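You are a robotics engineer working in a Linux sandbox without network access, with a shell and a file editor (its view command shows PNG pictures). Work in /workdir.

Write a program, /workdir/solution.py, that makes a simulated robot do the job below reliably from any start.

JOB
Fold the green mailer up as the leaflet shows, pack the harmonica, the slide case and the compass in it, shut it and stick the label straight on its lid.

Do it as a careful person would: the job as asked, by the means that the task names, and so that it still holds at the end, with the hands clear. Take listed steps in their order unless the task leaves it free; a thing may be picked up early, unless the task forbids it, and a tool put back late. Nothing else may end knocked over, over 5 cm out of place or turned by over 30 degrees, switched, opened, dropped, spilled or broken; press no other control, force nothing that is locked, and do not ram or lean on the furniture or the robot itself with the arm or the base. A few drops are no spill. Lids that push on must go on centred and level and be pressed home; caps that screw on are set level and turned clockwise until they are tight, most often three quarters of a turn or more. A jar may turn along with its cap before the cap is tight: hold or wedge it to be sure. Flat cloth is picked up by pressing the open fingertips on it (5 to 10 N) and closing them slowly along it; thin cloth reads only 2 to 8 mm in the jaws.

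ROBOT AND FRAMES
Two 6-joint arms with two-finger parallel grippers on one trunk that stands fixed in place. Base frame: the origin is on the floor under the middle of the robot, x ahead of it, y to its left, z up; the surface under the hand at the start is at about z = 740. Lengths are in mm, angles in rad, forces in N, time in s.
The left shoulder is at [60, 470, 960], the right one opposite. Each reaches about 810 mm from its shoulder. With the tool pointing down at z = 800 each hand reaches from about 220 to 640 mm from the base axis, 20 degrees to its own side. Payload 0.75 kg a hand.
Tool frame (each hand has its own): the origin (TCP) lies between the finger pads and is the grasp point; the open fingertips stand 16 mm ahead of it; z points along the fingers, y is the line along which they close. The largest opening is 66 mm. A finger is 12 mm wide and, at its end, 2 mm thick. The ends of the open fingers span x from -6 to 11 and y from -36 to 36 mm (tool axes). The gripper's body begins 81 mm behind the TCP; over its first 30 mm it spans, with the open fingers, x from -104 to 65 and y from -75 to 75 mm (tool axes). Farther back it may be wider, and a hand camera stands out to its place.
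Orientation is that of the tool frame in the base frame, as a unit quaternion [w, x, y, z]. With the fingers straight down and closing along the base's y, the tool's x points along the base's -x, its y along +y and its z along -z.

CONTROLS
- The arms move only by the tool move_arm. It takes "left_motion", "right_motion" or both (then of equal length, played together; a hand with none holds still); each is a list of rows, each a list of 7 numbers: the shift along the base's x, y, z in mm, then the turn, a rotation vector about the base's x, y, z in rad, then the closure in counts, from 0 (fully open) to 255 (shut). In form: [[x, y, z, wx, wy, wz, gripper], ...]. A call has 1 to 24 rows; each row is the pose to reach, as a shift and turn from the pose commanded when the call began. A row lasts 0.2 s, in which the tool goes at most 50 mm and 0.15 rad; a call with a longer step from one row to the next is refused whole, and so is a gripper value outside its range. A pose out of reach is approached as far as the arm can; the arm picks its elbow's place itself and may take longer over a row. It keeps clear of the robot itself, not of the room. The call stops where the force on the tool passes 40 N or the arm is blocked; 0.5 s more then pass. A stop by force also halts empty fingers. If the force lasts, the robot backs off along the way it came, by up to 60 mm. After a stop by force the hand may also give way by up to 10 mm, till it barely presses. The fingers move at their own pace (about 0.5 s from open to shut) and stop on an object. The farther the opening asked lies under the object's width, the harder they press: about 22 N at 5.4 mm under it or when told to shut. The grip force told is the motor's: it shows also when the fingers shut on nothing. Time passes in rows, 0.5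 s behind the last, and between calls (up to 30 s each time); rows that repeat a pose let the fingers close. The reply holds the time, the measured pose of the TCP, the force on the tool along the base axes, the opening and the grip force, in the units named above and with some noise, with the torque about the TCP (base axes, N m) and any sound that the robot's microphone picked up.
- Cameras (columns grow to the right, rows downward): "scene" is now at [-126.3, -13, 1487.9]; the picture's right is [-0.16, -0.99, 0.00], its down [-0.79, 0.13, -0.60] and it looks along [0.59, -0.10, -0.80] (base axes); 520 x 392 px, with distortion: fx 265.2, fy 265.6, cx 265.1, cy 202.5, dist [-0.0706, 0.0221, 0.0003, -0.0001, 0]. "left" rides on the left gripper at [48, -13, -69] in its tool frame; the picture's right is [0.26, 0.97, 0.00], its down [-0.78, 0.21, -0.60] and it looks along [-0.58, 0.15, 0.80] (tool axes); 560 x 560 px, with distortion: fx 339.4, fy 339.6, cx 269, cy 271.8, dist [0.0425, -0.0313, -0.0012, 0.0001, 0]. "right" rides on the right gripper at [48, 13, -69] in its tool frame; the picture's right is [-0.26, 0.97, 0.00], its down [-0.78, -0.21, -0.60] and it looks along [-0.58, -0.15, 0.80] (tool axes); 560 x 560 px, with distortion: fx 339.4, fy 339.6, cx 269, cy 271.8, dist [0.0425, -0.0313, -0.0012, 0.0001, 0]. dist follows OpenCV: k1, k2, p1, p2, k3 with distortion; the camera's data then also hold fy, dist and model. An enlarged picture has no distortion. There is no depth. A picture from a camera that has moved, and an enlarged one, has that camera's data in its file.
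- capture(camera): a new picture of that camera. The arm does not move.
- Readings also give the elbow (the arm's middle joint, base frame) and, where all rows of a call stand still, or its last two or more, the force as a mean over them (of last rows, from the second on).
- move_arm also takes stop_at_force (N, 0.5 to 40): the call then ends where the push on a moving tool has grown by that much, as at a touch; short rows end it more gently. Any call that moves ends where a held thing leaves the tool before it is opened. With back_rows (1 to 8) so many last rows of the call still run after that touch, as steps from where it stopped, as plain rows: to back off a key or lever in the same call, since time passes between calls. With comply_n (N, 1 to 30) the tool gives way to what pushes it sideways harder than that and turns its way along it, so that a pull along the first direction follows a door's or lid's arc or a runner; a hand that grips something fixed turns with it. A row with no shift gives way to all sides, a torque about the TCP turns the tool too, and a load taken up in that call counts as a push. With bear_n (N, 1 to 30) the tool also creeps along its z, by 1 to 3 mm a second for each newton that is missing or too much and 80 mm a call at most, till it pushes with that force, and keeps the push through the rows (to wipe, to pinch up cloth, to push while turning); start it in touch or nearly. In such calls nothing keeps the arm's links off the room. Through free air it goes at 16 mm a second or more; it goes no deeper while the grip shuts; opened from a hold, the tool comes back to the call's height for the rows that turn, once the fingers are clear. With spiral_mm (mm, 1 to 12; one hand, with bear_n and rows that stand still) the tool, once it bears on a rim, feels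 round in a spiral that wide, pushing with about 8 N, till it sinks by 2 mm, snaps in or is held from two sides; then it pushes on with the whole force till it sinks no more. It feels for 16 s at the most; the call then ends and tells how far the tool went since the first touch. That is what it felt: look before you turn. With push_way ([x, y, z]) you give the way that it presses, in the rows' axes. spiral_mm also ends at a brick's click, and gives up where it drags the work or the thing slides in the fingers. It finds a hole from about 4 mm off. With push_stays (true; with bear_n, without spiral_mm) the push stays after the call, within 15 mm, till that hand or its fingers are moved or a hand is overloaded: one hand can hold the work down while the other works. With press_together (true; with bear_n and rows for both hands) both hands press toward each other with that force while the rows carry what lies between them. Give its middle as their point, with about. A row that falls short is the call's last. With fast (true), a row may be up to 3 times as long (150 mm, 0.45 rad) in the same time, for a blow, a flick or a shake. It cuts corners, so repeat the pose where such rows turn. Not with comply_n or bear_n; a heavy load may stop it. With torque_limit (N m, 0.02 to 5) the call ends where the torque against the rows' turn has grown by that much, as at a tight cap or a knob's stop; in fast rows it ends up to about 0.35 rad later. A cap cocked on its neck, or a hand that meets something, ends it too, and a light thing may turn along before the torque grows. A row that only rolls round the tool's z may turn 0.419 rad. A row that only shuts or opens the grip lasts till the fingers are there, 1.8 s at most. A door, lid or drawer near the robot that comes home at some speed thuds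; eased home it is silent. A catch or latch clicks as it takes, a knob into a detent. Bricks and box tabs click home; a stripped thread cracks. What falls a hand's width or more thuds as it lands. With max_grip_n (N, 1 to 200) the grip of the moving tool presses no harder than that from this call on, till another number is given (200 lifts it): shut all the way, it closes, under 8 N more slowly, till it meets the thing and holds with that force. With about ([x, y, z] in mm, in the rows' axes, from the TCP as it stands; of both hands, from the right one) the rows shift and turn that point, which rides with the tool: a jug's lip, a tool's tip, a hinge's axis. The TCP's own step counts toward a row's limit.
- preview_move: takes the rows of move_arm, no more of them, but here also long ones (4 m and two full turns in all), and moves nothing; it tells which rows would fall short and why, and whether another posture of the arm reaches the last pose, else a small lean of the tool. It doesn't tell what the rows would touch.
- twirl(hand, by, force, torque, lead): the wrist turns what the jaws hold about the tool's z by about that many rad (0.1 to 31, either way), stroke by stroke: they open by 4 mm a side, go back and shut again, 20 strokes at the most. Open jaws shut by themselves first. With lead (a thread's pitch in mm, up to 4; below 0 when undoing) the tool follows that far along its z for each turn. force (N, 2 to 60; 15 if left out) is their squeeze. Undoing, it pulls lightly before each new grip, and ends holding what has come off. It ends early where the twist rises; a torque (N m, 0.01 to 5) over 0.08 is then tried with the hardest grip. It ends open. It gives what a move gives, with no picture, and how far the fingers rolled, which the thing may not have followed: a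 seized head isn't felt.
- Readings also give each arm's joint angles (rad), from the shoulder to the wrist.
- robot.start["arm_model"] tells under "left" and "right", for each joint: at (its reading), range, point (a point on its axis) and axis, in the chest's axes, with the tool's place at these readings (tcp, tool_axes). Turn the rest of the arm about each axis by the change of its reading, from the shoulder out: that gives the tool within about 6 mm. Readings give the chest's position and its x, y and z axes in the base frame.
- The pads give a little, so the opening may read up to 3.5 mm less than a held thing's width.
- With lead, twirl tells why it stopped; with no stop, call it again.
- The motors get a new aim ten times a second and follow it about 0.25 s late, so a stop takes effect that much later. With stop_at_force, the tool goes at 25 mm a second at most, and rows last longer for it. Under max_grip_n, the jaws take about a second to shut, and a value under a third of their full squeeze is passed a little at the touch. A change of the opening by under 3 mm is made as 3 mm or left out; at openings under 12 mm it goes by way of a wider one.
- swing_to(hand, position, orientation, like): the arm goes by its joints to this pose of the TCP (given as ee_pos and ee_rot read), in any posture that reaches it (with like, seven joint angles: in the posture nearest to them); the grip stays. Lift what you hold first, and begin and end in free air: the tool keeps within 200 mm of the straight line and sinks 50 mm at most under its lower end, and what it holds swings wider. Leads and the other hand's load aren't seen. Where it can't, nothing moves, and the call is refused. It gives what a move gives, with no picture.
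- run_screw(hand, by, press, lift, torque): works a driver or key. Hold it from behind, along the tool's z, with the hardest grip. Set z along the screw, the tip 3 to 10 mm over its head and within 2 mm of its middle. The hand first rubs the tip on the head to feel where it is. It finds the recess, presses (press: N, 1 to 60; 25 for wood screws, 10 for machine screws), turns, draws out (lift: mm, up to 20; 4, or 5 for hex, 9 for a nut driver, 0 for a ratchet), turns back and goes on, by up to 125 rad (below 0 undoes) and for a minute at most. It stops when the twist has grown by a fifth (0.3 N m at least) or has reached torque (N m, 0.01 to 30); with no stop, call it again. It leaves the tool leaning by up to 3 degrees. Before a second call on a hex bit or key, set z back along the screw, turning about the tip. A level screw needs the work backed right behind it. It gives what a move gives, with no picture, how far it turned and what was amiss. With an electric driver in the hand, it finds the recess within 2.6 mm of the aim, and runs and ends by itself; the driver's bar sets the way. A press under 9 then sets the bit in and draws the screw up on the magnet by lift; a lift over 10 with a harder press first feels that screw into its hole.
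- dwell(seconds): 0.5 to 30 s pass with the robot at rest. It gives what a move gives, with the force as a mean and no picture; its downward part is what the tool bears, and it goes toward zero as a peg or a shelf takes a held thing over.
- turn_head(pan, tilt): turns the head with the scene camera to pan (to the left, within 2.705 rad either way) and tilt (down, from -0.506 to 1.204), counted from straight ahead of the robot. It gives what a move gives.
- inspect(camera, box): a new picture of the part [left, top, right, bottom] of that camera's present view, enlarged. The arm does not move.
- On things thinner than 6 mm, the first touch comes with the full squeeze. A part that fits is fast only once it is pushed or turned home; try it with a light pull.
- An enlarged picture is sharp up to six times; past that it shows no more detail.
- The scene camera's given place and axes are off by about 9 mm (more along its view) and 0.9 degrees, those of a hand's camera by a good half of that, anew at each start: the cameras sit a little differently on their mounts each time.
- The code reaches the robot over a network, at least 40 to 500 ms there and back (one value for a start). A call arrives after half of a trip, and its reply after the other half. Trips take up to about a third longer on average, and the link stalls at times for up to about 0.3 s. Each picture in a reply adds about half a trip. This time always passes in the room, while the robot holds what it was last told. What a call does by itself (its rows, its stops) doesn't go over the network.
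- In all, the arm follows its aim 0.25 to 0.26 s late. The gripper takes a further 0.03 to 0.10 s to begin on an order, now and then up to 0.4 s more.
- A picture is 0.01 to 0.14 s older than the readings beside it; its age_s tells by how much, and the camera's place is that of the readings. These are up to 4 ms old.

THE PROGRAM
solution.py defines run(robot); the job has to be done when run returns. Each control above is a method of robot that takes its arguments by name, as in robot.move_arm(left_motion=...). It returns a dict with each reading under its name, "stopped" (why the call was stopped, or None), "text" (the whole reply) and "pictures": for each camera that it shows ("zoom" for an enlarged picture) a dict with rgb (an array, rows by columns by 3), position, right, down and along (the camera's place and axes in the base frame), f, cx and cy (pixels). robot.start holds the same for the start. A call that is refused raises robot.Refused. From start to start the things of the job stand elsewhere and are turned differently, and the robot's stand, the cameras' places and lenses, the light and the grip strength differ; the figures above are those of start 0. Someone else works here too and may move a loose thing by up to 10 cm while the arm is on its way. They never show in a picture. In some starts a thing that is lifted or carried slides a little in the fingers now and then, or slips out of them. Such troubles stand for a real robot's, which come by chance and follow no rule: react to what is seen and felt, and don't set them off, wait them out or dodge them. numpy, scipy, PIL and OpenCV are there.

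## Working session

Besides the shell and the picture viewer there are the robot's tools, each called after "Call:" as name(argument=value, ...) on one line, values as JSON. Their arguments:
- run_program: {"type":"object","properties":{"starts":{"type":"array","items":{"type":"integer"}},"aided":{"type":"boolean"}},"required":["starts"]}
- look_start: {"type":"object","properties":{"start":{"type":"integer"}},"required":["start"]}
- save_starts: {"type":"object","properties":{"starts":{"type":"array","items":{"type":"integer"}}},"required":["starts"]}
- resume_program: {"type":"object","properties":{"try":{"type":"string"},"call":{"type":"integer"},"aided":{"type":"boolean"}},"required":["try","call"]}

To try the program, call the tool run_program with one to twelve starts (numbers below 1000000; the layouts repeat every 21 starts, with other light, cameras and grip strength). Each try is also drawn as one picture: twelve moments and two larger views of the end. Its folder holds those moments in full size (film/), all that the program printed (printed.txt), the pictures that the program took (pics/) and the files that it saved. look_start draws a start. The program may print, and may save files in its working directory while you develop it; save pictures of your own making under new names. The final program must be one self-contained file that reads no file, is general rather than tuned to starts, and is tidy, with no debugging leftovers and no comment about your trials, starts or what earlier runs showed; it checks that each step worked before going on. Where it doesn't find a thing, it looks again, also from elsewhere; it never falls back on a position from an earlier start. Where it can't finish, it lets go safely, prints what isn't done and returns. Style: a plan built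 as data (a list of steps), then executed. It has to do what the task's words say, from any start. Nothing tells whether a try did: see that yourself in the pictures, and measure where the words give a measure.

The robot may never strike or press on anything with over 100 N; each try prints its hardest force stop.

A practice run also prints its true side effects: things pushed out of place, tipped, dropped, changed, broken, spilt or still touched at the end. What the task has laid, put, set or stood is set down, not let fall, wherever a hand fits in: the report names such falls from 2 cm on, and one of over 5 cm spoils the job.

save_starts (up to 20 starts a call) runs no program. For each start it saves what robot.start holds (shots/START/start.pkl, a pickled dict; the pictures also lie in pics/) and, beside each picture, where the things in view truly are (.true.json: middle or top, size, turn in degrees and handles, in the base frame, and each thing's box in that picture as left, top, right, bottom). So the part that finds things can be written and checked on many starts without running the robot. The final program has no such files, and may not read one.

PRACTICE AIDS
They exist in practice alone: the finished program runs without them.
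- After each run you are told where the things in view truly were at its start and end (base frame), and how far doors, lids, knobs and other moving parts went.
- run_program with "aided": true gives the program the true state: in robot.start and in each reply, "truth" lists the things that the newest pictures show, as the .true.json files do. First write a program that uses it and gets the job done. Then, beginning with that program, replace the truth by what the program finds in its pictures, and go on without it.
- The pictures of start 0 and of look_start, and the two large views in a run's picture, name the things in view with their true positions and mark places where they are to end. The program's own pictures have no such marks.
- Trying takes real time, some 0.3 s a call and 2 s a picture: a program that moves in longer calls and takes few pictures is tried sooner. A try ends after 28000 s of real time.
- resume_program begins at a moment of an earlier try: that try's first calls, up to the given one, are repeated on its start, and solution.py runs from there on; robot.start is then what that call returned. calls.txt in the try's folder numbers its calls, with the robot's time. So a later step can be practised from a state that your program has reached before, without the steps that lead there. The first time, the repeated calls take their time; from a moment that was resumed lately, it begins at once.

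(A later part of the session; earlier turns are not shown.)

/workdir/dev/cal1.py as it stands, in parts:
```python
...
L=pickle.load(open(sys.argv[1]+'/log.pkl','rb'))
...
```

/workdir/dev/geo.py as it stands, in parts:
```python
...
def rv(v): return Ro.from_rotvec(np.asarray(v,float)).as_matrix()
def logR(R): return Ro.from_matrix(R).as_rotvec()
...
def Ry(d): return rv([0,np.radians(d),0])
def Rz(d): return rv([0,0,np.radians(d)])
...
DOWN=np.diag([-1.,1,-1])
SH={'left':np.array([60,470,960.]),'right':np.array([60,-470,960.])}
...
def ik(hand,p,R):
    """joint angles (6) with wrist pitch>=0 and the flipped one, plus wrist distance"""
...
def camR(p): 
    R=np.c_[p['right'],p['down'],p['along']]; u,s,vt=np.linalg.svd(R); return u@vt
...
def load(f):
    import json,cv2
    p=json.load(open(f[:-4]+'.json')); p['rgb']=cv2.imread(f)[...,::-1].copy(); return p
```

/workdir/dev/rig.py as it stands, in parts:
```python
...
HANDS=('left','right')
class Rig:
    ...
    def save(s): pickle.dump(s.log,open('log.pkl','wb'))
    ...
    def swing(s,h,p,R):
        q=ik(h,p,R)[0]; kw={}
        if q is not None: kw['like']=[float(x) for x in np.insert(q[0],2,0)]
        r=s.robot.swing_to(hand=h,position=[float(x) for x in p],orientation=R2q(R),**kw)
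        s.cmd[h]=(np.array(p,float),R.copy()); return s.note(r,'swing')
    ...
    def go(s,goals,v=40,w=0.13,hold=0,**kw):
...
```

```bash
cd /workdir/dev; sed -i 's/^        s.r=r$/        s.r={**s.r,**r}/' rig.py; sed -i "s/^for e in L:\n    if e/XX/" cal1.py; python3 - <<'EOF'
s=open('cal1.py').read()
s=s.replace("T={}\n","T={}\nfor i in range(1,len(L)): L[i]={**L[i-1],**L[i]}\n")
open('cal1.py','w').write(s)
EOF
time python3 cal1.py ../runs/006_start11
```

```text
[355.8  -4.2] -90.37055058313959
scene [0.2 0.  0.3] [-6.3 -2.6  0.4] 0.3353530441847705
l [60. 27. 80.  2. 72. 26.] rot [-0.4  0.5  0.1] tcp [ 0.2 -1.8 -1. ] n 207 0.21 lag [-0.7  5.3 -5.8]
l [58. 46. 47. -0. 91. 34.] rot [-0.4  0.6  0.2] tcp [ 1.3 -2.4 -1.1] n 113 0.22 lag [-3.1  1.5 -7.3]
l [61. 28. 84. -0. 69. -9.] rot [-0.2  0.6  0.4] tcp [-1.5 -2.6 -0.9] n 149 0.20 lag [ -0.4   3.  -20.7]
l [ 41.  48.  63.   4.  61. -79.] rot [-0.6  0.7  0.1] tcp [-0.  -0.8 -2.4] n 132 0.25 lag [-5.2  3.7 -7.6]
l [ 41.  48.  62.   4.  61. -79.] rot [-0.6  0.7  0.1] tcp [-0.  -0.5 -2.3] n 132 0.25 lag [-3.9  2.6 -7. ]
l [ 41.  49.  62.   4.  61. -79.] rot [-0.6  0.7  0.1] tcp [ 0.1 -0.9 -2.4] n 128 0.19 lag [ -3.5   2.3 -13. ]
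l [ 36.  32.  86.  23.  55. -69.] rot [0.3 0.8 0.5] tcp [-0.6 -1.2  5.8] n 133 0.38 lag [ -4.1   1.8 -23.1]
l [  39.   13.  116.   26.   44. -112.] rot [-0.2  0.5  0.2] tcp [-0.6 -0.1  1.3] n 126 0.13 lag [ -1.5   2.8 -14.2]
l [45. 37. 81. -1. 56. 29.] rot [-0.7  1.2  0.6] tcp [ 2.9 -1.3  0.9] n 97 0.33 lag [-2.6  4.4 -5.9]
l [ 44.   3. 122.  20.  48. -53.] rot [-0.5  0.5  0.4] tcp [-1.5 -1.8  0.4] n 242 0.21 lag [ -2.    0.9 -11.3]
l [ 44.   2. 122.  20.  48. -54.] rot [-0.5  0.5  0.3] tcp [-1.4 -1.6  0.5] n 242 0.20 lag [-2.3  2.6 -7. ]
l [ 44.   2. 123.  21.  48. -54.] rot [-0.5  0.5  0.4] tcp [-1.4 -1.7  0.4] n 242 0.17 lag [-3.1  3.9 -9.4]
l [ 57.  37.  80. -10.  52.   7.] rot [-0.5  0.6  0.2] tcp [ 2.2 -1.1 -2.2] n 90 0.19 lag [-2.3  5.7 -6.8]
l [ 51.  22. 101.  -7.  43. -44.] rot [-0.2  0.6  0.4] tcp [-0.4 -0.8 -1.2] n 182 0.25 lag [ -3.2   1.9 -19.8]
l [ 46.  38.  84.  -2.  34. -45.] rot [-0.5  0.4  0.3] tcp [ 0.6 -0.7 -2. ] n 111 0.18 lag [-5.7  4.5 -7.3]
l [ 54.  20. 103. -10.  34.  95.] rot [-0.2  0.3  0.4] tcp [ 4.1  0.4 -0.9] n 81 0.31 lag [ -0.4   3.1 -20.1]
l [ 54.  19. 103. -10.  34.  95.] rot [-0.   0.5  0.6] tcp [ 3.7 -0.9  0.5] n 85 0.31 lag [ -1.    3.  -13.9]
l [ 54.  19. 103. -10.  34.  96.] rot [-0.2  0.3  0.4] tcp [ 3.9  0.3 -0.7] n 86 0.26 lag [ -2.7   4.9 -17.3]
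l [ 45.  29.  93.   2.  53. -73.] rot [-0.3  0.7  0.3] tcp [-0.4 -0.2 -1.2] n 162 0.24 lag [-3.5  2.5 -5.6]
l [62. 42. 52.  0. 83. 74.] rot [-0.4  0.4 -0. ] tcp [ 1.8 -0.6 -0.9] n 172 0.25 lag [-0.2  2.4 -7.6]
l [ 49.  22. 103.   3.  53. -53.] rot [-0.3  0.6  0.4] tcp [-1.5 -0.6 -0.8] n 185 0.20 lag [ -3.3   3.  -16.6]
l [ 51.  23.  99.  11.  47. -19.] rot [-0.3  0.6  0.4] tcp [-0.1 -2.6 -0. ] n 143 0.17 lag [-2.8  5.6 -5.9]
l [ 51.  23.  98.  11.  47. -19.] rot [-0.3  0.5  0.4] tcp [ 0.1 -2.6  0.1] n 141 0.16 lag [-0.9  1.3 -2.6]
l [ 51.  24.  98.  11.  47. -19.] rot [-0.4  0.6  0.4] tcp [ 0.1 -2.4  0.2] n 138 0.14 lag [ -2.    2.3 -10.9]
l [ 38.  22. 103.  33.  46. -29.] rot [-0.5  0.4  0.5] tcp [ 0.9 -3.2  1.6] n 151 0.17 lag [ -3.8   2.  -19.1]
l [ 38.  30.  97.  35.  41. -19.] rot [-0.6  0.1  0.4] tcp [ 2.1 -2.6 -0.3] n 107 0.13 lag [-6.3  3.2 -5.1]
l [52. 45. 56.  1. 81. 91.] rot [-0.6  0.6  0.3] tcp [ 3.6  0.8 -0.9] n 91 0.27 lag [-1.2  3.1 -7.6]
l [61. 49. 61.  0. 68. 35.] rot [-0.5  0.7 -0.1] tcp [ 2.  -0.4 -1. ] n 87 0.17 lag [ 0.6  2.6 -3.6]
l [61. 49. 61.  0. 68. 35.] rot [-0.5  0.7 -0. ] tcp [ 1.6 -0.6 -1. ] n 89 0.19 lag [-0.8  2.7 -5.3]
l [61. 50. 61.  0. 67. 35.] rot [-0.4  0.7 -0. ] tcp [ 2.2 -0.7 -1.1] n 88 0.14 lag [ -1.6   4.1 -11.2]
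l [ 49.  15. 114. -16.  31.  24.] rot [-0.4  0.5  0.6] tcp [ 1.6 -0.9 -0.5] n 120 0.22 lag [ -3.5   1.4 -17. ]
l [61. 43. 67. -1. 71. 31.] rot [-0.5  0.4  0.2] tcp [ 0.3 -1.5 -2.2] n 102 0.19 lag [-0.4  4.5 -6.6]
l [56. 29. 78.  0. 76. -1.] rot [-0.4  0.6  0.3] tcp [-0.8 -2.1 -0.9] n 176 0.21 lag [ -1.7  -0.7 -21.6]
l [66. 33. 70. -4. 66. 79.] rot [-0.2  0.4  0.1] tcp [ 2.1 -1.5 -0.8] n 167 0.18 lag [-0.6  4.6 -8.3]
l [67. 33. 69. -5. 66. 79.] rot [-0.2  0.5  0.1] tcp [ 2.3 -1.7 -0.6] n 167 0.16 lag [ 0.4  0.8 -2.5]
l [67. 33. 69. -5. 66. 79.] rot [-0.2  0.5  0.1] tcp [ 2.3 -1.4 -0.6] n 165 0.19 lag [-0.3  2.1 -9.2]
l [  32.    8.  133.   45.   23. -114.] rot [-0.5  0.4  0.4] tcp [ 0.1 -0.5 -1. ] n 260 0.19 lag [ -4.1   0.9 -12. ]
l [ 54.  30.  99.   2.  54. -10.] rot [-0.4  0.6  0.5] tcp [-1.  -1.4 -1.3] n 155 0.20 lag [-1.7  3.8 -3.8]
r [ 37.  41.  76.   9.  59. -92.] rot [-1.4 -0.6 -0.1] tcp [1.2 0.2 1.3] n 164 0.26 lag [-4.2 -5.7 -7.6]
r [ 58.  31.  86.   3.  61. -16.] rot [-1.5 -1.5 -0.2] tcp [ 3.3 -0.1  0.5] n 123 0.19 lag [  0.1  -3.2 -20.1]
r [ 40.  18. 107.  13.  34. -74.] rot [-1.  -0.4  0.2] tcp [1.  0.5 0.9] n 189 0.21 lag [ -4.   -0.3 -18. ]
r [56. 25. 93. -1. 58. 14.] rot [-1.6 -1.3 -0.2] tcp [ 3.9 -1.6  1.3] n 117 0.18 lag [-1.  -4.2 -6. ]
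r [56. 25. 92. -1. 59. 14.] rot [-1.7 -1.3 -0.2] tcp [ 3.6 -1.6  1.3] n 118 0.17 lag [-0.5 -2.7 -3.3]
r [56. 26. 92. -1. 59. 14.] rot [-1.7 -1.3 -0.1] tcp [ 3.8 -1.6  1.2] n 116 0.13 lag [-0.7 -2.5 -9.6]
r [46. 32. 75. -2. 75.  5.] rot [-2.  -1.1 -0.4] tcp [ 4.5 -1.4  2.8] n 131 0.23 lag [-4.6 -1.8 -6.7]
r [ 54.  25. 109.  -0.  30.  21.] rot [-1.4 -0.7  0.2] tcp [ 2.5 -1.6  0.6] n 101 0.15 lag [ -1.2  -5.3 -17.6]
r [  29.   25.   90.   14.   51. -103.] rot [-1.2 -0.3 -0.1] tcp [0.3 0.5 1.6] n 229 0.18 lag [-4.8 -1.4 -7.6]
r [ 38.  24. 116.  61.  42. -37.] rot [-1.6  0.3  0.7] tcp [-1.4 -2.7 -1.8] n 205 0.15 lag [ -2.2  -3.4 -15.2]
r [ 38.  23. 117.  61.  42. -37.] rot [-1.7  0.3  0.7] tcp [-1.2 -2.6 -1.7] n 190 0.15 lag [-1.2 -2.2 -8.2]
r [ 38.  23. 117.  61.  42. -37.] rot [-1.6  0.3  0.7] tcp [-0.9 -2.7 -1.7] n 196 0.17 lag [ -1.2  -2.4 -12. ]
r [55. 32. 67.  0. 81. 16.] rot [-1.9 -1.3 -0.7] tcp [ 4.5 -0.5  2.1] n 129 0.21 lag [-0.8 -3.2 -7.1]
r [ 42.  36.  64.  -0.  81. -18.] rot [-1.7 -1.3 -0.5] tcp [ 4.7 -1.3  0.7] n 132 0.24 lag [-3.4 -0.9 -7.8]
r [ 41.  31.  92.  16.  46. -60.] rot [-1.3 -0.6  0.2] tcp [ 2.5  0.  -0.2] n 113 0.14 lag [ -4.5  -2.6 -21.2]
r [ 56.  17. 120.  -7.  22. -42.] rot [-0.9 -0.8  0.3] tcp [0.1 0.8 2. ] n 138 0.15 lag [ -1.2  -3.9 -14.6]
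r [ 56.  15. 120.  -7.  22. -42.] rot [-0.9 -0.8  0.3] tcp [0.1 0.8 2. ] n 139 0.12 lag [-0.7 -2.8 -7.1]
r [ 56.  16. 120.  -8.  21. -42.] rot [-0.9 -0.7  0.3] tcp [0.2 0.8 2.2] n 135 0.13 lag [ -1.6  -3.8 -10.9]
r [ 61.  23. 106.  12.  27.  36.] rot [-1.4 -0.6  0.1] tcp [ 1.  -2.6 -0.7] n 151 0.20 lag [-1.1 -5.5 -6.4]
r [  36.   25.  106.   27.   29. -110.] rot [-0.9 -0.1  0.3] tcp [-1.6  1.3  1.1] n 161 0.14 lag [-4.3 -1.3 -5.5]
r [ 34.  21.  94.   9.  63. -40.] rot [-1.8 -0.7 -0.1] tcp [ 2.8 -1.5  1.3] n 173 0.15 lag [ -4.9  -1.9 -21.2]
r [ 52.  41.  74. -10.  54.  31.] rot [-1.8 -1.  -0.4] tcp [3.7 0.1 2.5] n 84 0.15 lag [-3.4 -6.2 -8.3]
r [ 53.  41.  73. -10.  53.  31.] rot [-1.8 -1.  -0.4] tcp [ 3.7 -0.2  2.5] n 83 0.14 lag [-1.3 -2.3 -5.1]
r [ 53.  42.  73. -11.  53.  32.] rot [-1.8 -1.  -0.5] tcp [ 3.7 -0.1  2.7] n 82 0.14 lag [ -2.8  -3.3 -12.7]
r [51. 30. 96. -8. 33. -6.] rot [-1.  -0.9  0.2] tcp [ 3.3 -0.5  0.6] n 100 0.21 lag [ -4.   -2.9 -22.2]
r [  47.   25.  113.   18.   30. -121.] rot [-0.1  2.8 -0.4] tcp [-1.5 -1.5 -5.8] n 71 0.19 lag [ -5.3  -3.8 -16.4]
r [ 60.  20. 105.  -4.  45.  50.] rot [-1.6 -1.  -0. ] tcp [ 3.5 -2.4  1.1] n 144 0.23 lag [ -3.4  -7.4 -20.7]
r [ 41.  25. 107.  19.  37. -60.] rot [-1.4 -0.5  0.2] tcp [ 0.7 -0.5  1. ] n 153 0.19 lag [-1.7  0.8 -1.2]
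r [ 41.  25. 107.  19.  37. -60.] rot [-1.4 -0.5  0.2] tcp [ 0.6 -0.4  1. ] n 151 0.16 lag [-1.8  0.1 -2.2]
r [ 41.  26. 107.  20.  37. -60.] rot [-1.4 -0.5  0.2] tcp [ 0.7 -0.3  0.9] n 151 0.15 lag [-2.9 -2.1 -9.7]
r [ 52.  18. 108.   6.  38.   0.] rot [-1.5 -0.8  0. ] tcp [ 2.2 -1.6  1.2] n 119 0.14 lag [ -0.2  -3.  -16.7]
r [ 18.   5. 139.  63.  56. -54.] rot [-1.5  0.8  1. ] tcp [-2.3 -3.5 -0.9] n 257 0.14 lag [-1.1 -0.3 -8.2]
r [ 33.  16. 122.  52.  31. -55.] rot [-1.3  0.1  0.4] tcp [-0.5 -1.5  0.1] n 150 0.14 lag [-4.8 -4.6 -3.9]
r [ 53.  36.  84.   9.  52. -22.] rot [-1.7 -1.   0. ] tcp [ 3.2 -1.   0.7] n 103 0.19 lag [-2.2 -4.8 -6.8]
r [ 53.  36.  84.   9.  53. -22.] rot [-1.6 -1.  -0. ] tcp [ 3.3 -1.   0.5] n 103 0.17 lag [-0.9 -3.7 -4.9]
r [ 53.  36.  84.   9.  52. -22.] rot [-1.7 -1.   0.1] tcp [ 3.3 -1.   0.6] n 95 0.19 lag [-1.2 -4.1 -9.8]
r [ 45.  53.  52.   1.  78. -38.] rot [-1.9 -1.1 -0.3] tcp [4.5 0.1 1.9] n 104 0.28 lag [-4.2 -1.7 -8.7]
r [ 39.  17. 120.  22.  26. -90.] rot [-0.9 -0.3  0.5] tcp [-0.3  0.5  1.4] n 171 0.13 lag [ -4.1  -1.7 -14.6]
real	0m6.391s
user	0m6.379s
sys	0m0.204s
```

View /workdir/pics/a.png

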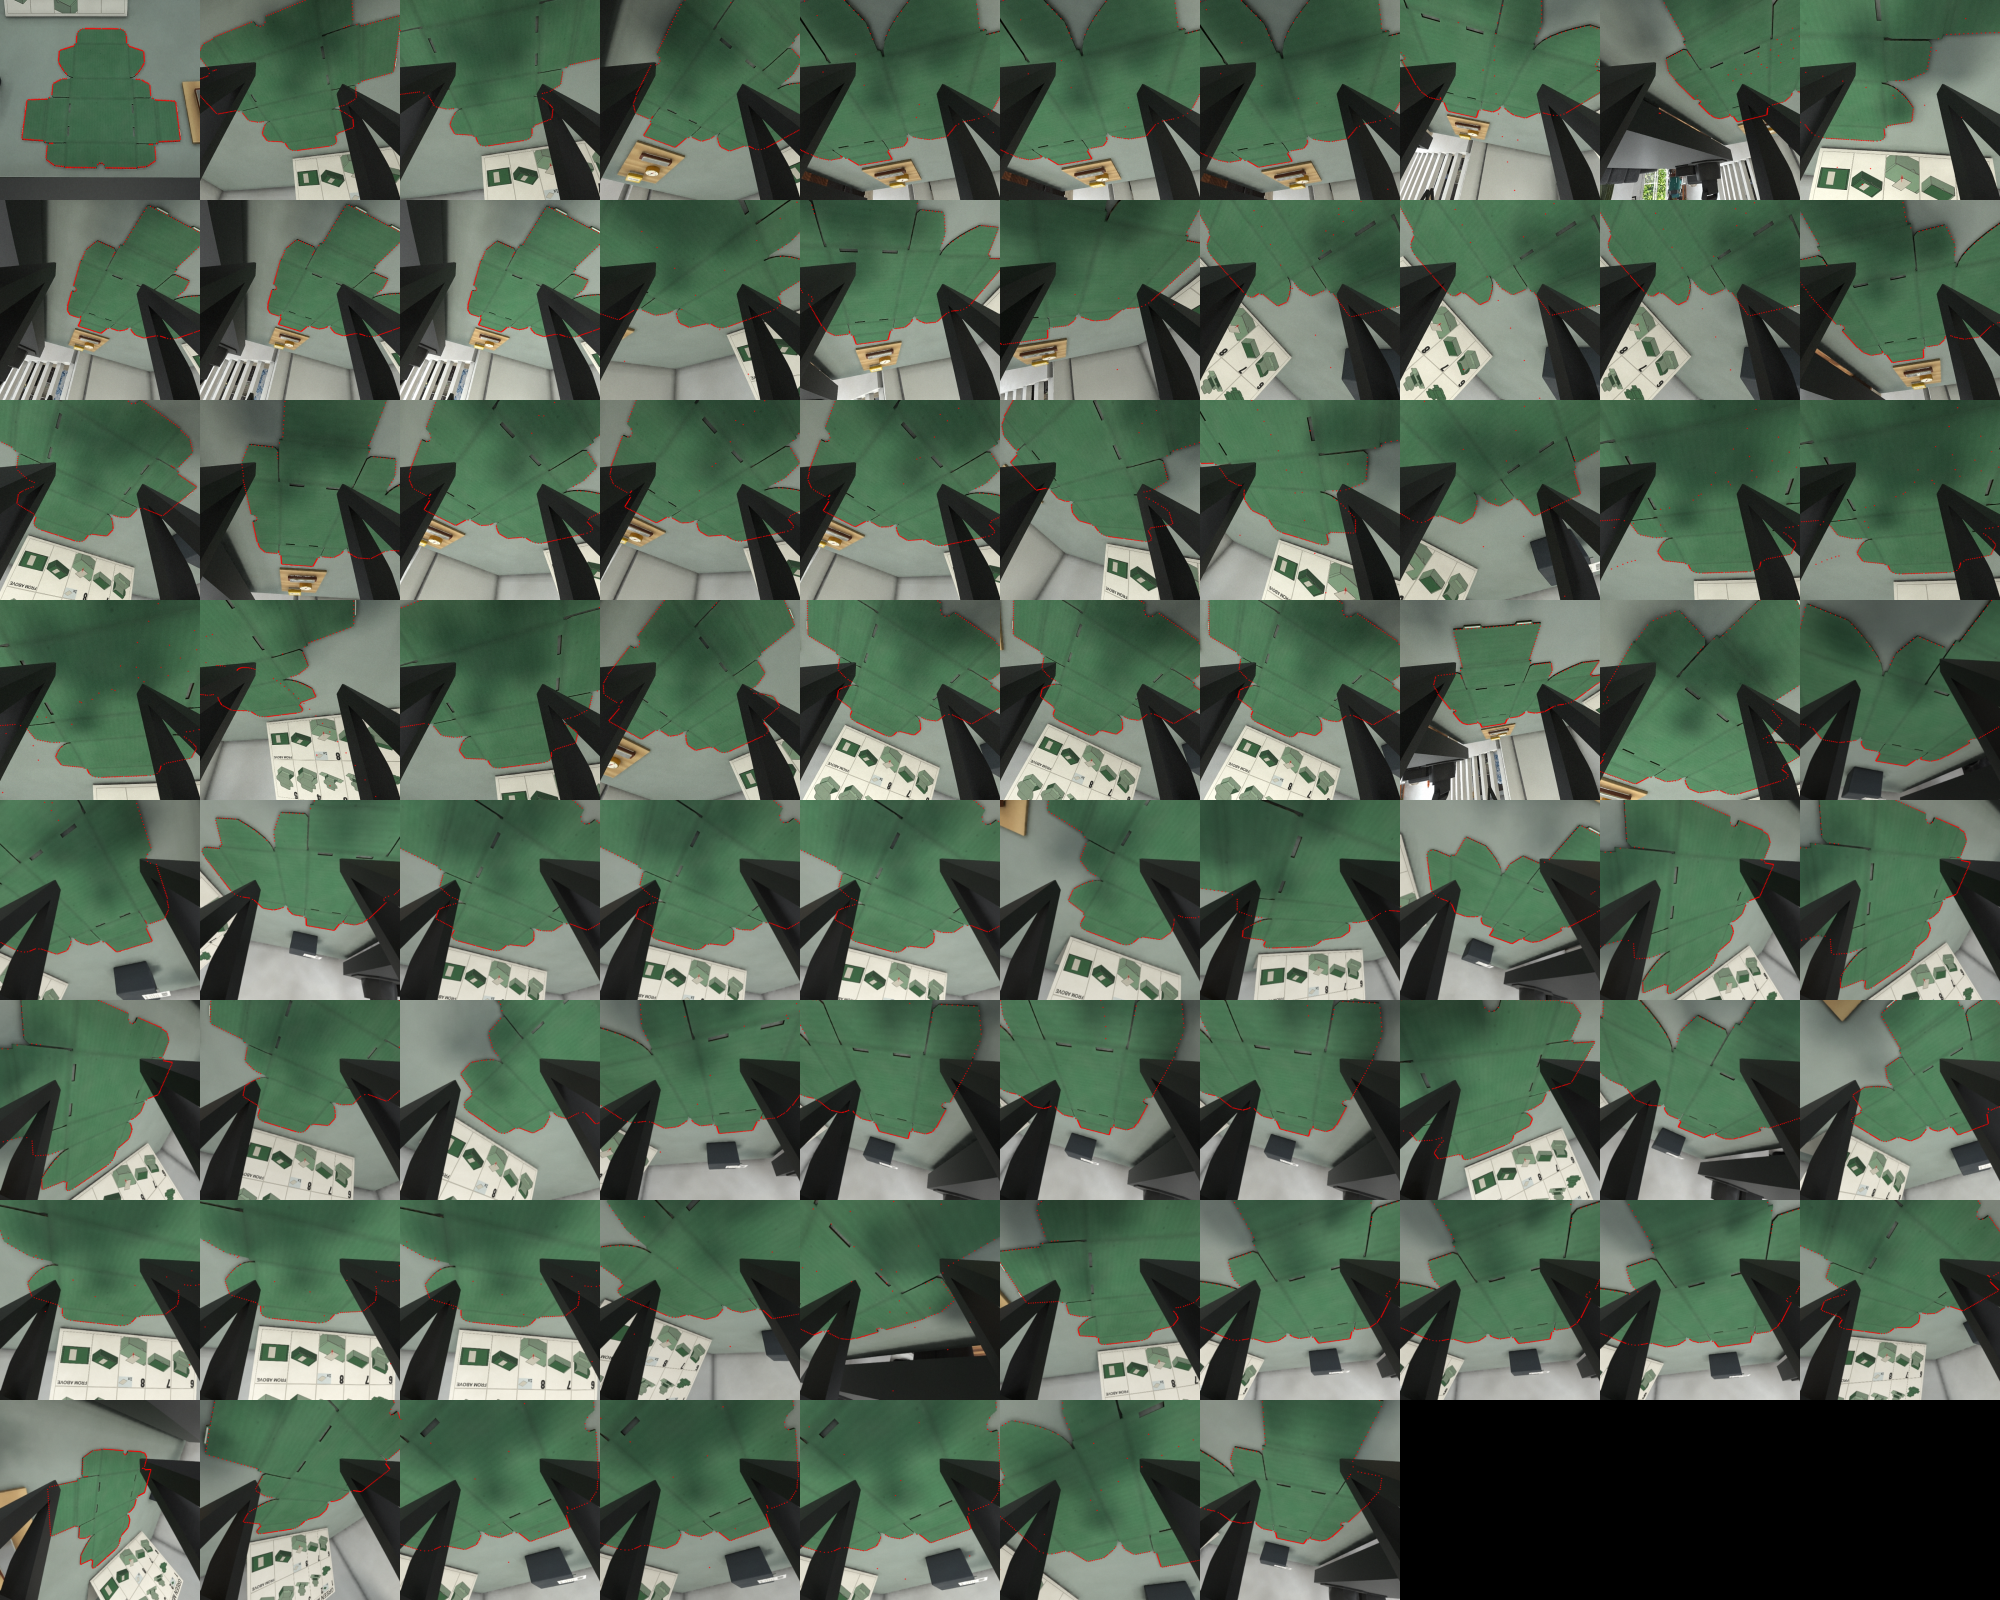

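```bash
cd /workdir/dev; cat >> geo.py <<'EOF'
def fk(hand,q,full=False):
    s=-1 if hand=='left' else 1
    R=np.eye(3);p=SH[hand].copy();P=[];A=[]
    for qi,ax,l in zip(q,([0,0,s],[0,1,0],[0,1,0],[0,0,s],[0,1,0],[0,0,s]),([0,0,0],[59.55,0,300],[0,0,200],[0,0,100],[0,0,104.7],[0,0,95])):
        P.append(p);A.append(R@ax);R=R@rv(np.array(ax)*qi);p=p+R@l
    return (p,R,np.array(P),np.array(A)) if full else (p,R)
def grav(hand,q):
    """gravity torque per joint in N m (rough link masses)"""
    p,R,P,A=fk(hand,q,True)
    ms=[(1,.79,P[1]*.3+P[2]*.7),(2,.32,(P[2]+P[3])/2),(3,.41,P[3]*.5+P[4]*.5),(4,.115,P[4]*.5+P[5]*.5),(5,.85,P[5]+R@[-12,0,-5])]
    t=np.zeros(6)
    for j,m,c in ms:
        for i in range(j+1): t[i]+=A[i]@np.cross(c-P[i],[0,0,-9.81*m])/1000
    return t
EOF
cat > cal2.py <<'EOF'
from blank import *
import pickle,sys
np.set_printoptions(precision=2,suppress=True,linewidth=200)
pose,out=pickle.load(open(sys.argv[1]+'/fits.pkl','rb'))
for h in('left','right'):
    F=[f for f in out if f['h']==h and np.median(abs(f['res'][f['ok']]))<.3 and f['ok'].sum()>80]
    Q=[np.delete(f['e'][h+'_joint angles'],2) for f in F];G=[grav(h,q) for q in Q]
    print('fk err',np.abs([fk(h,q)[0]-f['e'][h+'_ee_pos'] for q,f in zip(Q,F)]).max(0))
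    def cam(x,f,q,g,use):
        dq=np.radians(x[:6])+np.radians(x[6:12])*g*use[0]+np.radians(x[18:24])*np.tanh(g/.1)*use[1]
        p0,R0=fk(h,q);p1,R1=fk(h,q+dq);Rc=R0.T@camR(f['p0']);pc=R0.T@(f['p0']['position']-p0)
        return p1+R1@(pc+x[12:15]),R1@rv(np.radians(x[15:18]))@Rc,p1-p0
    for use in((0,0),(1,0),(1,1)):
        def res(x,raw=False):
            r=[]
            for f,q,g in zip(F,Q,G):
                p,R,_=cam(x,f,q,g,use);d=np.r_[logR(camR(f['cam'])@R.T),f['cam']['position']-p]
                r.append(d*np.r_[[57.3]*3,[1]*3] if raw else np.linalg.cholesky(np.linalg.inv(f['cov']+np.diag([1e-3]*3+[.3]*3)**2)).T@d)
            return np.array(r) if raw else np.r_[np.ravel(r),x[:6]/2,x[6:12]/2,x[12:15]/4,x[15:18]/.6,x[18:]/.5]
        s=least_squares(res,np.zeros(24),loss='soft_l1');x=s.x
        print(h,use,'cost',round(s.cost),'rms',res(x,True).std(0),'\n off',x[:6],'sag',x[6:12],'cam',x[12:18],'play',x[18:])
    print('tcp err',np.array([cam(x,f,q,g,use)[2] for f,q,g in zip(F,Q,G)])[::5].round(1).tolist())
    for f,q,g in list(zip(F,Q,G))[:14]:
        qc=ik(h,*f['e']['cmd'][h])[0][0];print(np.degrees(q-qc),g)
EOF
python3 cal2.py ../runs/006_start11
```

```text
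fk err [0.6  0.58 0.77]
left (0, 0) cost 109 rms [0.12 0.08 0.11 0.74 0.74 0.71] 
 off [-0.31  0.14 -0.23  0.68  0.22 -0.25] sag [ 0.  0. -0.  0.  0.  0.] cam [-0.96 -1.53  1.13  0.12 -0.13  0.04] play [0. 0. 0. 0. 0. 0.]
left (1, 0) cost 102 rms [0.13 0.08 0.11 0.72 0.7  0.69] 
 off [-0.31  0.01  0.43  0.71  0.25 -0.29] sag [-0.    0.02 -0.18 -0.09  0.04  0.16] cam [-0.91 -1.37  1.25  0.09 -0.13  0.02] play [0. 0. 0. 0. 0. 0.]
left (1, 1) cost 101 rms [0.12 0.08 0.11 0.71 0.69 0.69] 
 off [-0.31 -0.    0.46  0.72  0.21 -0.29] sag [-0.    0.02 -0.19  0.14 -0.16  0.06] cam [-0.92 -1.35  1.29  0.08 -0.13  0.03] play [ 0.   -0.    0.03 -0.05  0.09  0.03]
tcp err [[0.5, -0.4, 0.4], [0.8, 0.4, -0.1], [1.0, 0.5, -0.4], [0.7, 0.0, 0.1], [1.4, -0.3, 0.9], [0.7, 0.2, -0.3], [0.9, -0.1, 0.1]]
[-0.22  0.25  0.77 -0.06  0.25 -0.13] [0.   8.21 4.08 0.01 0.1  0.  ]
[ 0.12  0.16  1.34  0.11 -0.64 -0.46] [ 0.    9.87  4.17  0.06  0.02 -0.  ]
[-0.11  2.79 -0.48 -0.15  0.53  0.58] [ 0.    8.22  3.96 -0.01  0.09 -0.  ]
[ 0.19  0.21  1.01 -0.43  0.11  0.6 ] [ 0.    9.84  4.03 -0.14  0.14 -0.01]
[ 0.19  0.44  0.44 -0.31  0.28  0.08] [ 0.    9.86  4.04 -0.15  0.14 -0.01]
[ 0.19  1.02  0.49 -0.31 -0.29  0.08] [ 0.    9.88  4.02 -0.14  0.14 -0.01]
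[-0.06  2.15 -0.09 -0.32  0.04  0.37] [ 0.    6.11  3.33 -0.28  0.01 -0.02]
[ 0.21  1.95 -0.12 -0.14  0.16  0.11] [ 0.    5.24  3.61 -0.24  0.13  0.01]
[-0.08  1.04  0.16 -0.02  0.33 -0.07] [ 0.    5.16  3.65 -0.24  0.14  0.01]
[-0.19  1.04  0.85  0.26 -0.24 -0.7 ] [ 0.    5.13  3.62 -0.24  0.14  0.01]
[-0.21  0.08  1.18  0.28 -0.24 -0.39] [ 0.    9.02  4.02  0.11  0.27 -0.01]
[ 0.14  2.58 -0.29  0.04  0.55  0.19] [ 0.    7.47  3.81 -0.    0.29 -0.02]
[ 0.18  0.1   0.93 -0.42  0.45  0.29] [ 0.    9.06  3.92 -0.05  0.42 -0.03]
[-0.07  1.58  0.78 -0.25 -0.33  0.46] [0.   7.29 3.87 0.16 0.34 0.04]
fk err [0.54 1.13 0.77]
right (0, 0) cost 129 rms [0.11 0.08 0.1  0.83 0.7  0.64] 
 off [ 0.36  0.44 -0.32 -1.76  0.47  1.19] sag [ 0.  0.  0.  0.  0. -0.] cam [-2.07 -0.9  -3.29  0.51  0.02  0.11] play [0. 0. 0. 0. 0. 0.]
right (1, 0) cost 110 rms [0.11 0.11 0.08 0.69 0.65 0.67] 
 off [ 0.35  0.12  0.29 -1.77  0.45  1.18] sag [ 0.    0.03 -0.18 -0.33  0.41  1.15] cam [-1.88 -0.92 -2.65  0.49  0.1   0.1 ] play [0. 0. 0. 0. 0. 0.]
right (1, 1) cost 107 rms [0.11 0.1  0.08 0.67 0.65 0.68] 
 off [ 0.35  0.09  0.37 -1.77  0.44  1.17] sag [ 0.    0.03 -0.21 -0.28  0.12  0.08] cam [-1.84 -0.91 -2.61  0.49  0.11  0.1 ] play [-0.    0.01  0.02 -0.01  0.11  0.11]
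tcp err [[0.3, -1.9, -2.5], [2.1, -1.4, -0.9], [-3.3, -0.9, -3.2], [-0.2, -0.2, -1.4], [1.1, -2.2, -1.4], [1.7, -0.9, -0.8], [-4.1, -1.5, -2.7], [1.4, -2.2, -1.9]]
[-0.15  0.32  0.94 -0.26  0.15  0.23] [ 0.    9.13  3.78 -0.19  0.06 -0.01]
[-0.2   2.45 -0.09  0.   -0.27 -0.49] [ 0.    8.33  3.84 -0.06  0.12  0.  ]
[ 0.39  2.19 -0.13 -0.66  0.22  0.7 ] [ 0.    7.08  3.76 -0.17  0.32 -0.03]
[-0.18  0.38  0.69  0.11 -0.25 -0.16] [ 0.    7.83  3.83  0.04  0.15 -0.  ]
[-0.07  0.38  0.06 -0.01  0.44 -0.05] [ 0.    7.85  3.85  0.04  0.15 -0.  ]
[-0.07  1.06  0.29 -0.01 -0.13 -0.05] [ 0.    7.88  3.81  0.04  0.15 -0.  ]
[ 0.24  0.16  1.24 -0.07 -0.54  0.36] [ 0.    8.68  4.03  0.03  0.06 -0.  ]
[-0.2   2.58 -0.68 -0.11  0.9  -0.23] [0.   7.32 3.34 0.03 0.34 0.01]
[ 0.26  0.24  1.15 -0.15 -0.54 -0.  ] [ 0.    8.    3.97 -0.24  0.17 -0.03]
[-0.13  2.26 -0.17 -0.29  0.08 -0.59] [ 0.    6.82  2.97 -0.32 -0.19  0.06]
[-0.13  1.18 -0.   -0.   -0.03 -0.47] [ 0.    6.78  3.03 -0.33 -0.18  0.06]
[-0.13  1.63  0.11  0.28 -0.43 -0.65] [ 0.    6.79  3.   -0.32 -0.18  0.06]
[-0.23  0.16  1.11  0.29 -0.35 -0.29] [ 0.    8.83  4.2   0.03  0.09 -0.  ]
[ 0.22  0.56  0.63 -0.09  0.02  0.48] [ 0.    9.1   4.18 -0.03  0.08  0.  ]
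```

```bash
cd /workdir; cat > solution.py <<'EOF'
import sys; sys.path.insert(0,'/workdir/dev')
from rig import *
def run(robot):
    g=Rig(robot)
    try:
        rng=np.random.default_rng(2)
        for P,tilt,roll in (([350,110,830],20,0),([260,130,830],5,40),([400,130,830],40,-60),([400,350,900],0,30)):
            Q={}
            for h,sg in (('right',-1),('left',1)):
                p=np.array(P)*[1,sg,1.];R=Rz(-sg*60)@Ry(-tilt)@Rz(sg*roll)@DOWN
                g.swing(h,p+[0,0,40],R); Q[h]=ik(h,p+[0,0,40],R)[0][0]
            for k in list(range(0,10))+list(range(10,-10,-1))+list(range(-10,0,2))+[6,-6,0]:
                g.go({h:fk(h,Q[h]+np.radians(k*np.array([.12,.3,-.3,.3,.3,.3]))) for h in HANDS},v=15)
    finally: g.save()
EOF
```

```text
(no output)
```

Call:
run_program(starts=[3], aided=true)

```text
start 3: the program ran to its end; ended at 198 s after 160 calls; force stops 0; side effects: none; picture: runs/007_start3/film.png
truly, at the start (base frame, mm): green mailer middle [341.0, -36.0, 741.0], turned -76.0 degrees; harmonica middle [459.0, -432.0, 757.0], turned 110.0 degrees; green mailer inside top [345.0, -35.0, 743.0], turned -76.0 degrees; slide case middle [628.0, -401.0, 756.0], turned 111.0 degrees; compass middle [535.0, -388.0, 756.0], turned 87.0 degrees; label middle [419.0, 265.0, 815.0], turned -90.0 degrees; green mailer right inner wall middle [388.0, -222.0, 741.0], turned to 0.0 degrees (shut 90.0, open 0.0); green mailer right wall top middle [380.0, -191.0, 741.0], turned to 0.0 degrees (shut 90.0, open 0.0); keepsake board middle [541.0, -407.0, 744.0], turned 107.0 degrees; green mailer right outer wall middle [372.0, -160.0, 741.0], turned to -0.0 degrees (shut 90.0, open 0.0); green mailer right front ear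 middle [288.0, -173.0, 741.0], turned to -0.0 degrees (shut 90.0, open 0.0); green mailer front wall middle [258.0, -57.0, 741.0], turned to 0.0 degrees (shut 90.0, open 0.0); green mailer left front ear middle [230.0, 59.0, 741.0], turned to -0.0 degrees (shut 90.0, open 0.0); green mailer left outer wall middle [310.0, 87.0, 741.0], turned to -0.0 degrees (shut 90.0, open 0.0); green mailer left wall top middle [302.0, 119.0, 741.0], turned to 0.0 degrees (shut 90.0, open 0.0); green mailer right back ear middle [452.0, -132.0, 741.0], turned to 0.0 degrees (shut 90.0, open 0.0)
truly, at the end (base frame, mm): green mailer middle [341.0, -36.0, 741.0], turned -76.0 degrees; harmonica middle [459.0, -432.0, 757.0], turned 110.0 degrees; green mailer inside top [345.0, -35.0, 743.0], turned -76.0 degrees; slide case middle [628.0, -401.0, 756.0], turned 111.0 degrees; compass middle [535.0, -388.0, 756.0], turned 87.0 degrees; label middle [419.0, 265.0, 815.0], turned -90.0 degrees; label feeder middle [464.0, 265.0, 777.0], turned -90.0 degrees; green mailer right inner wall middle [388.0, -222.0, 741.0], turned to 0.0 degrees (shut 90.0, open 0.0); keepsake board middle [541.0, -407.0, 744.0], turned 107.0 degrees; green mailer right wall top middle [380.0, -191.0, 741.0], turned to 0.0 degrees (shut 90.0, open 0.0); green mailer right outer wall middle [372.0, -160.0, 741.0], turned to -0.0 degrees (shut 90.0, open 0.0); green mailer right front ear middle [288.0, -173.0, 741.0], turned to -0.0 degrees (shut 90.0, open 0.0); green mailer left inner wall middle [294.0, 150.0, 741.0], turned to 0.0 degrees (shut 90.0, open 0.0); green mailer right back ear middle [452.0, -132.0, 741.0], turned to 0.0 degrees (shut 90.0, open 0.0); green mailer left wall top middle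 [302.0, 119.0, 741.0], turned to 0.0 degrees (shut 90.0, open 0.0); green mailer left back ear middle [393.0, 100.0, 741.0], turned to 0.0 degrees (shut 90.0, open 0.0)
truly, parts that move: green mailer right inner wall turns from 90 (shut) to 0 (open) degrees: 0 at the start, 0 to 0 on the way, 0 at the end; green mailer right wall top turns from 90 (shut) to 0 (open) degrees: 0 at the start, 0 to 0 on the way, 0 at the end; green mailer right outer wall turns from 90 (shut) to 0 (open) degrees: -0 at the start, -0 to -0 on the way, -0 at the end; green mailer right front ear turns from 90 (shut) to 0 (open) degrees: -0 at the start, -0 to -0 on the way, -0 at the end; green mailer front wall turns from 90 (shut) to 0 (open) degrees: 0 at the start, 0 to 0 on the way, 0 at the end; green mailer left front ear turns from 90 (shut) to 0 (open) degrees: -0 at the start, -0 to -0 on the way, -0 at the end; green mailer left outer wall turns from 90 (shut) to 0 (open) degrees: -0 at the start, -0 to -0 on the way, -0 at the end; green mailer left wall top turns from 90 (shut) to 0 (open) degrees: 0 at the start, 0 to 0 on the way, 0 at the end
```

```bash
cd /workdir/dev; cat > plot.py <<'EOF'
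import cv2,numpy as np
def panel(series,title='',W=320,H=220,dots=False):
    im=np.full((H,W,3),255,np.uint8);X=np.concatenate([s[0] for s in series]);Y=np.concatenate([s[1] for s in series])
    x0,x1,y0,y1=X.min(),X.max()+1e-9,Y.min(),Y.max()+1e-9
    cols=[(200,0,0),(0,0,200),(0,150,0),(0,150,200),(150,0,150),(0,0,0),(150,150,0),(100,100,255)]
    for (x,y),c in zip(series,cols*5):
        p=np.c_[40+(np.array(x)-x0)/(x1-x0)*(W-50),H-20-(np.array(y)-y0)/(y1-y0)*(H-40)].astype(np.int32)
        if not dots: cv2.polylines(im,[p],False,c,1,cv2.LINE_AA)
        for u in p: cv2.circle(im,tuple(map(int,u)),1,c,-1)
    for t,u in ((title,(45,12)),('%.2f'%y1,(0,24)),('%.2f'%y0,(0,H-20)),('%.1f'%x0,(35,H-5)),('%.1f'%x1,(W-45,H-5))): cv2.putText(im,t,u,0,.38,(0,0,0),1)
    return im
def grid(ims,cols,out='/workdir/pics/a.png'):
    ims=ims+[ims[0]*0]*(-len(ims)%cols);cv2.imwrite(out,np.vstack([np.hstack(ims[i:i+cols]) for i in range(0,len(ims),cols)]))
EOF
cat > sv1.py <<'EOF'
from geo import *
from plot import *
import pickle,sys
np.set_printoptions(precision=2,suppress=True,linewidth=200)
L=pickle.load(open(sys.argv[1]+'/log.pkl','rb'));ims=[]
for h in('left','right'):
    segs=[];A=[];Y=[]
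    for e in L:
        if e['tag']=='swing': 
            if not segs or segs[-1]: segs.append([])
        elif e['tag']=='move':
            q=np.delete(e[h+'_joint angles'],2);qc=ik(h,*e['cmd'][h])[0][0]
            p,R,P,Ax=fk(h,q,True);J=np.c_[np.cross(Ax,p-P)/1000,Ax]
            segs[-1].append(np.r_[np.degrees(qc),np.degrees(q-qc),J@np.r_[e[h+'_ft_force'],e[h+'_moment']],grav(h,q)])
    segs=[np.array(s) for s in segs]
    for j in range(6):
        ims.append(panel([(s[:,j]-s[0,j],s[:,6+j]) for s in segs],f'{h} j{j} lag',W=280))
        S=np.vstack(segs);c=np.linalg.lstsq(np.c_[S[:,6+j],S[:,18+j],np.ones(len(S))],S[:,12+j],rcond=None)
        print(h,j,'tau=',c[0],'rms',np.sqrt(c[1]/len(S)),'grav',[round(s[:,18+j].mean(),2) for s in segs])
grid(ims,6)
EOF
python3 sv1.py ../runs/007_start3
```

```text
left 0 tau= [-0.32  0.    0.01] rms [] grav [np.float64(0.0), np.float64(0.0), np.float64(0.0), np.float64(0.0)]
left 1 tau= [-0.05  0.01  0.28] rms [0.52] grav [np.float64(7.14), np.float64(6.5), np.float64(6.72), np.float64(5.86)]
left 2 tau= [ 3.6  -0.51  0.81] rms [0.63] grav [np.float64(3.72), np.float64(3.51), np.float64(3.45), np.float64(3.88)]
left 3 tau= [ 0.14 -0.07  0.  ] rms [0.11] grav [np.float64(-0.06), np.float64(0.05), np.float64(-0.21), np.float64(-0.02)]
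left 4 tau= [-2.11  0.68 -0.15] rms [0.67] grav [np.float64(0.36), np.float64(0.13), np.float64(0.09), np.float64(0.07)]
left 5 tau= [0.03 0.14 0.  ] rms [0.03] grav [np.float64(0.0), np.float64(0.0), np.float64(-0.05), np.float64(0.0)]
right 0 tau= [0.02 0.   0.01] rms [] grav [np.float64(0.0), np.float64(0.0), np.float64(0.0), np.float64(0.0)]
right 1 tau= [ 0.01 -0.15  1.25] rms [0.52] grav [np.float64(7.13), np.float64(6.51), np.float64(6.72), np.float64(5.87)]
right 2 tau= [ 3.65 -0.54  0.87] rms [0.75] grav [np.float64(3.73), np.float64(3.5), np.float64(3.45), np.float64(3.87)]
right 3 tau= [0.06 0.02 0.01] rms [0.13] grav [np.float64(-0.06), np.float64(0.05), np.float64(-0.21), np.float64(-0.02)]
right 4 tau= [-2.16  0.68 -0.19] rms [0.76] grav [np.float64(0.36), np.float64(0.13), np.float64(0.09), np.float64(0.07)]
right 5 tau= [0.02 0.16 0.  ] rms [0.03] grav [np.float64(0.0), np.float64(0.0), np.float64(-0.05), np.float64(0.0)]
```

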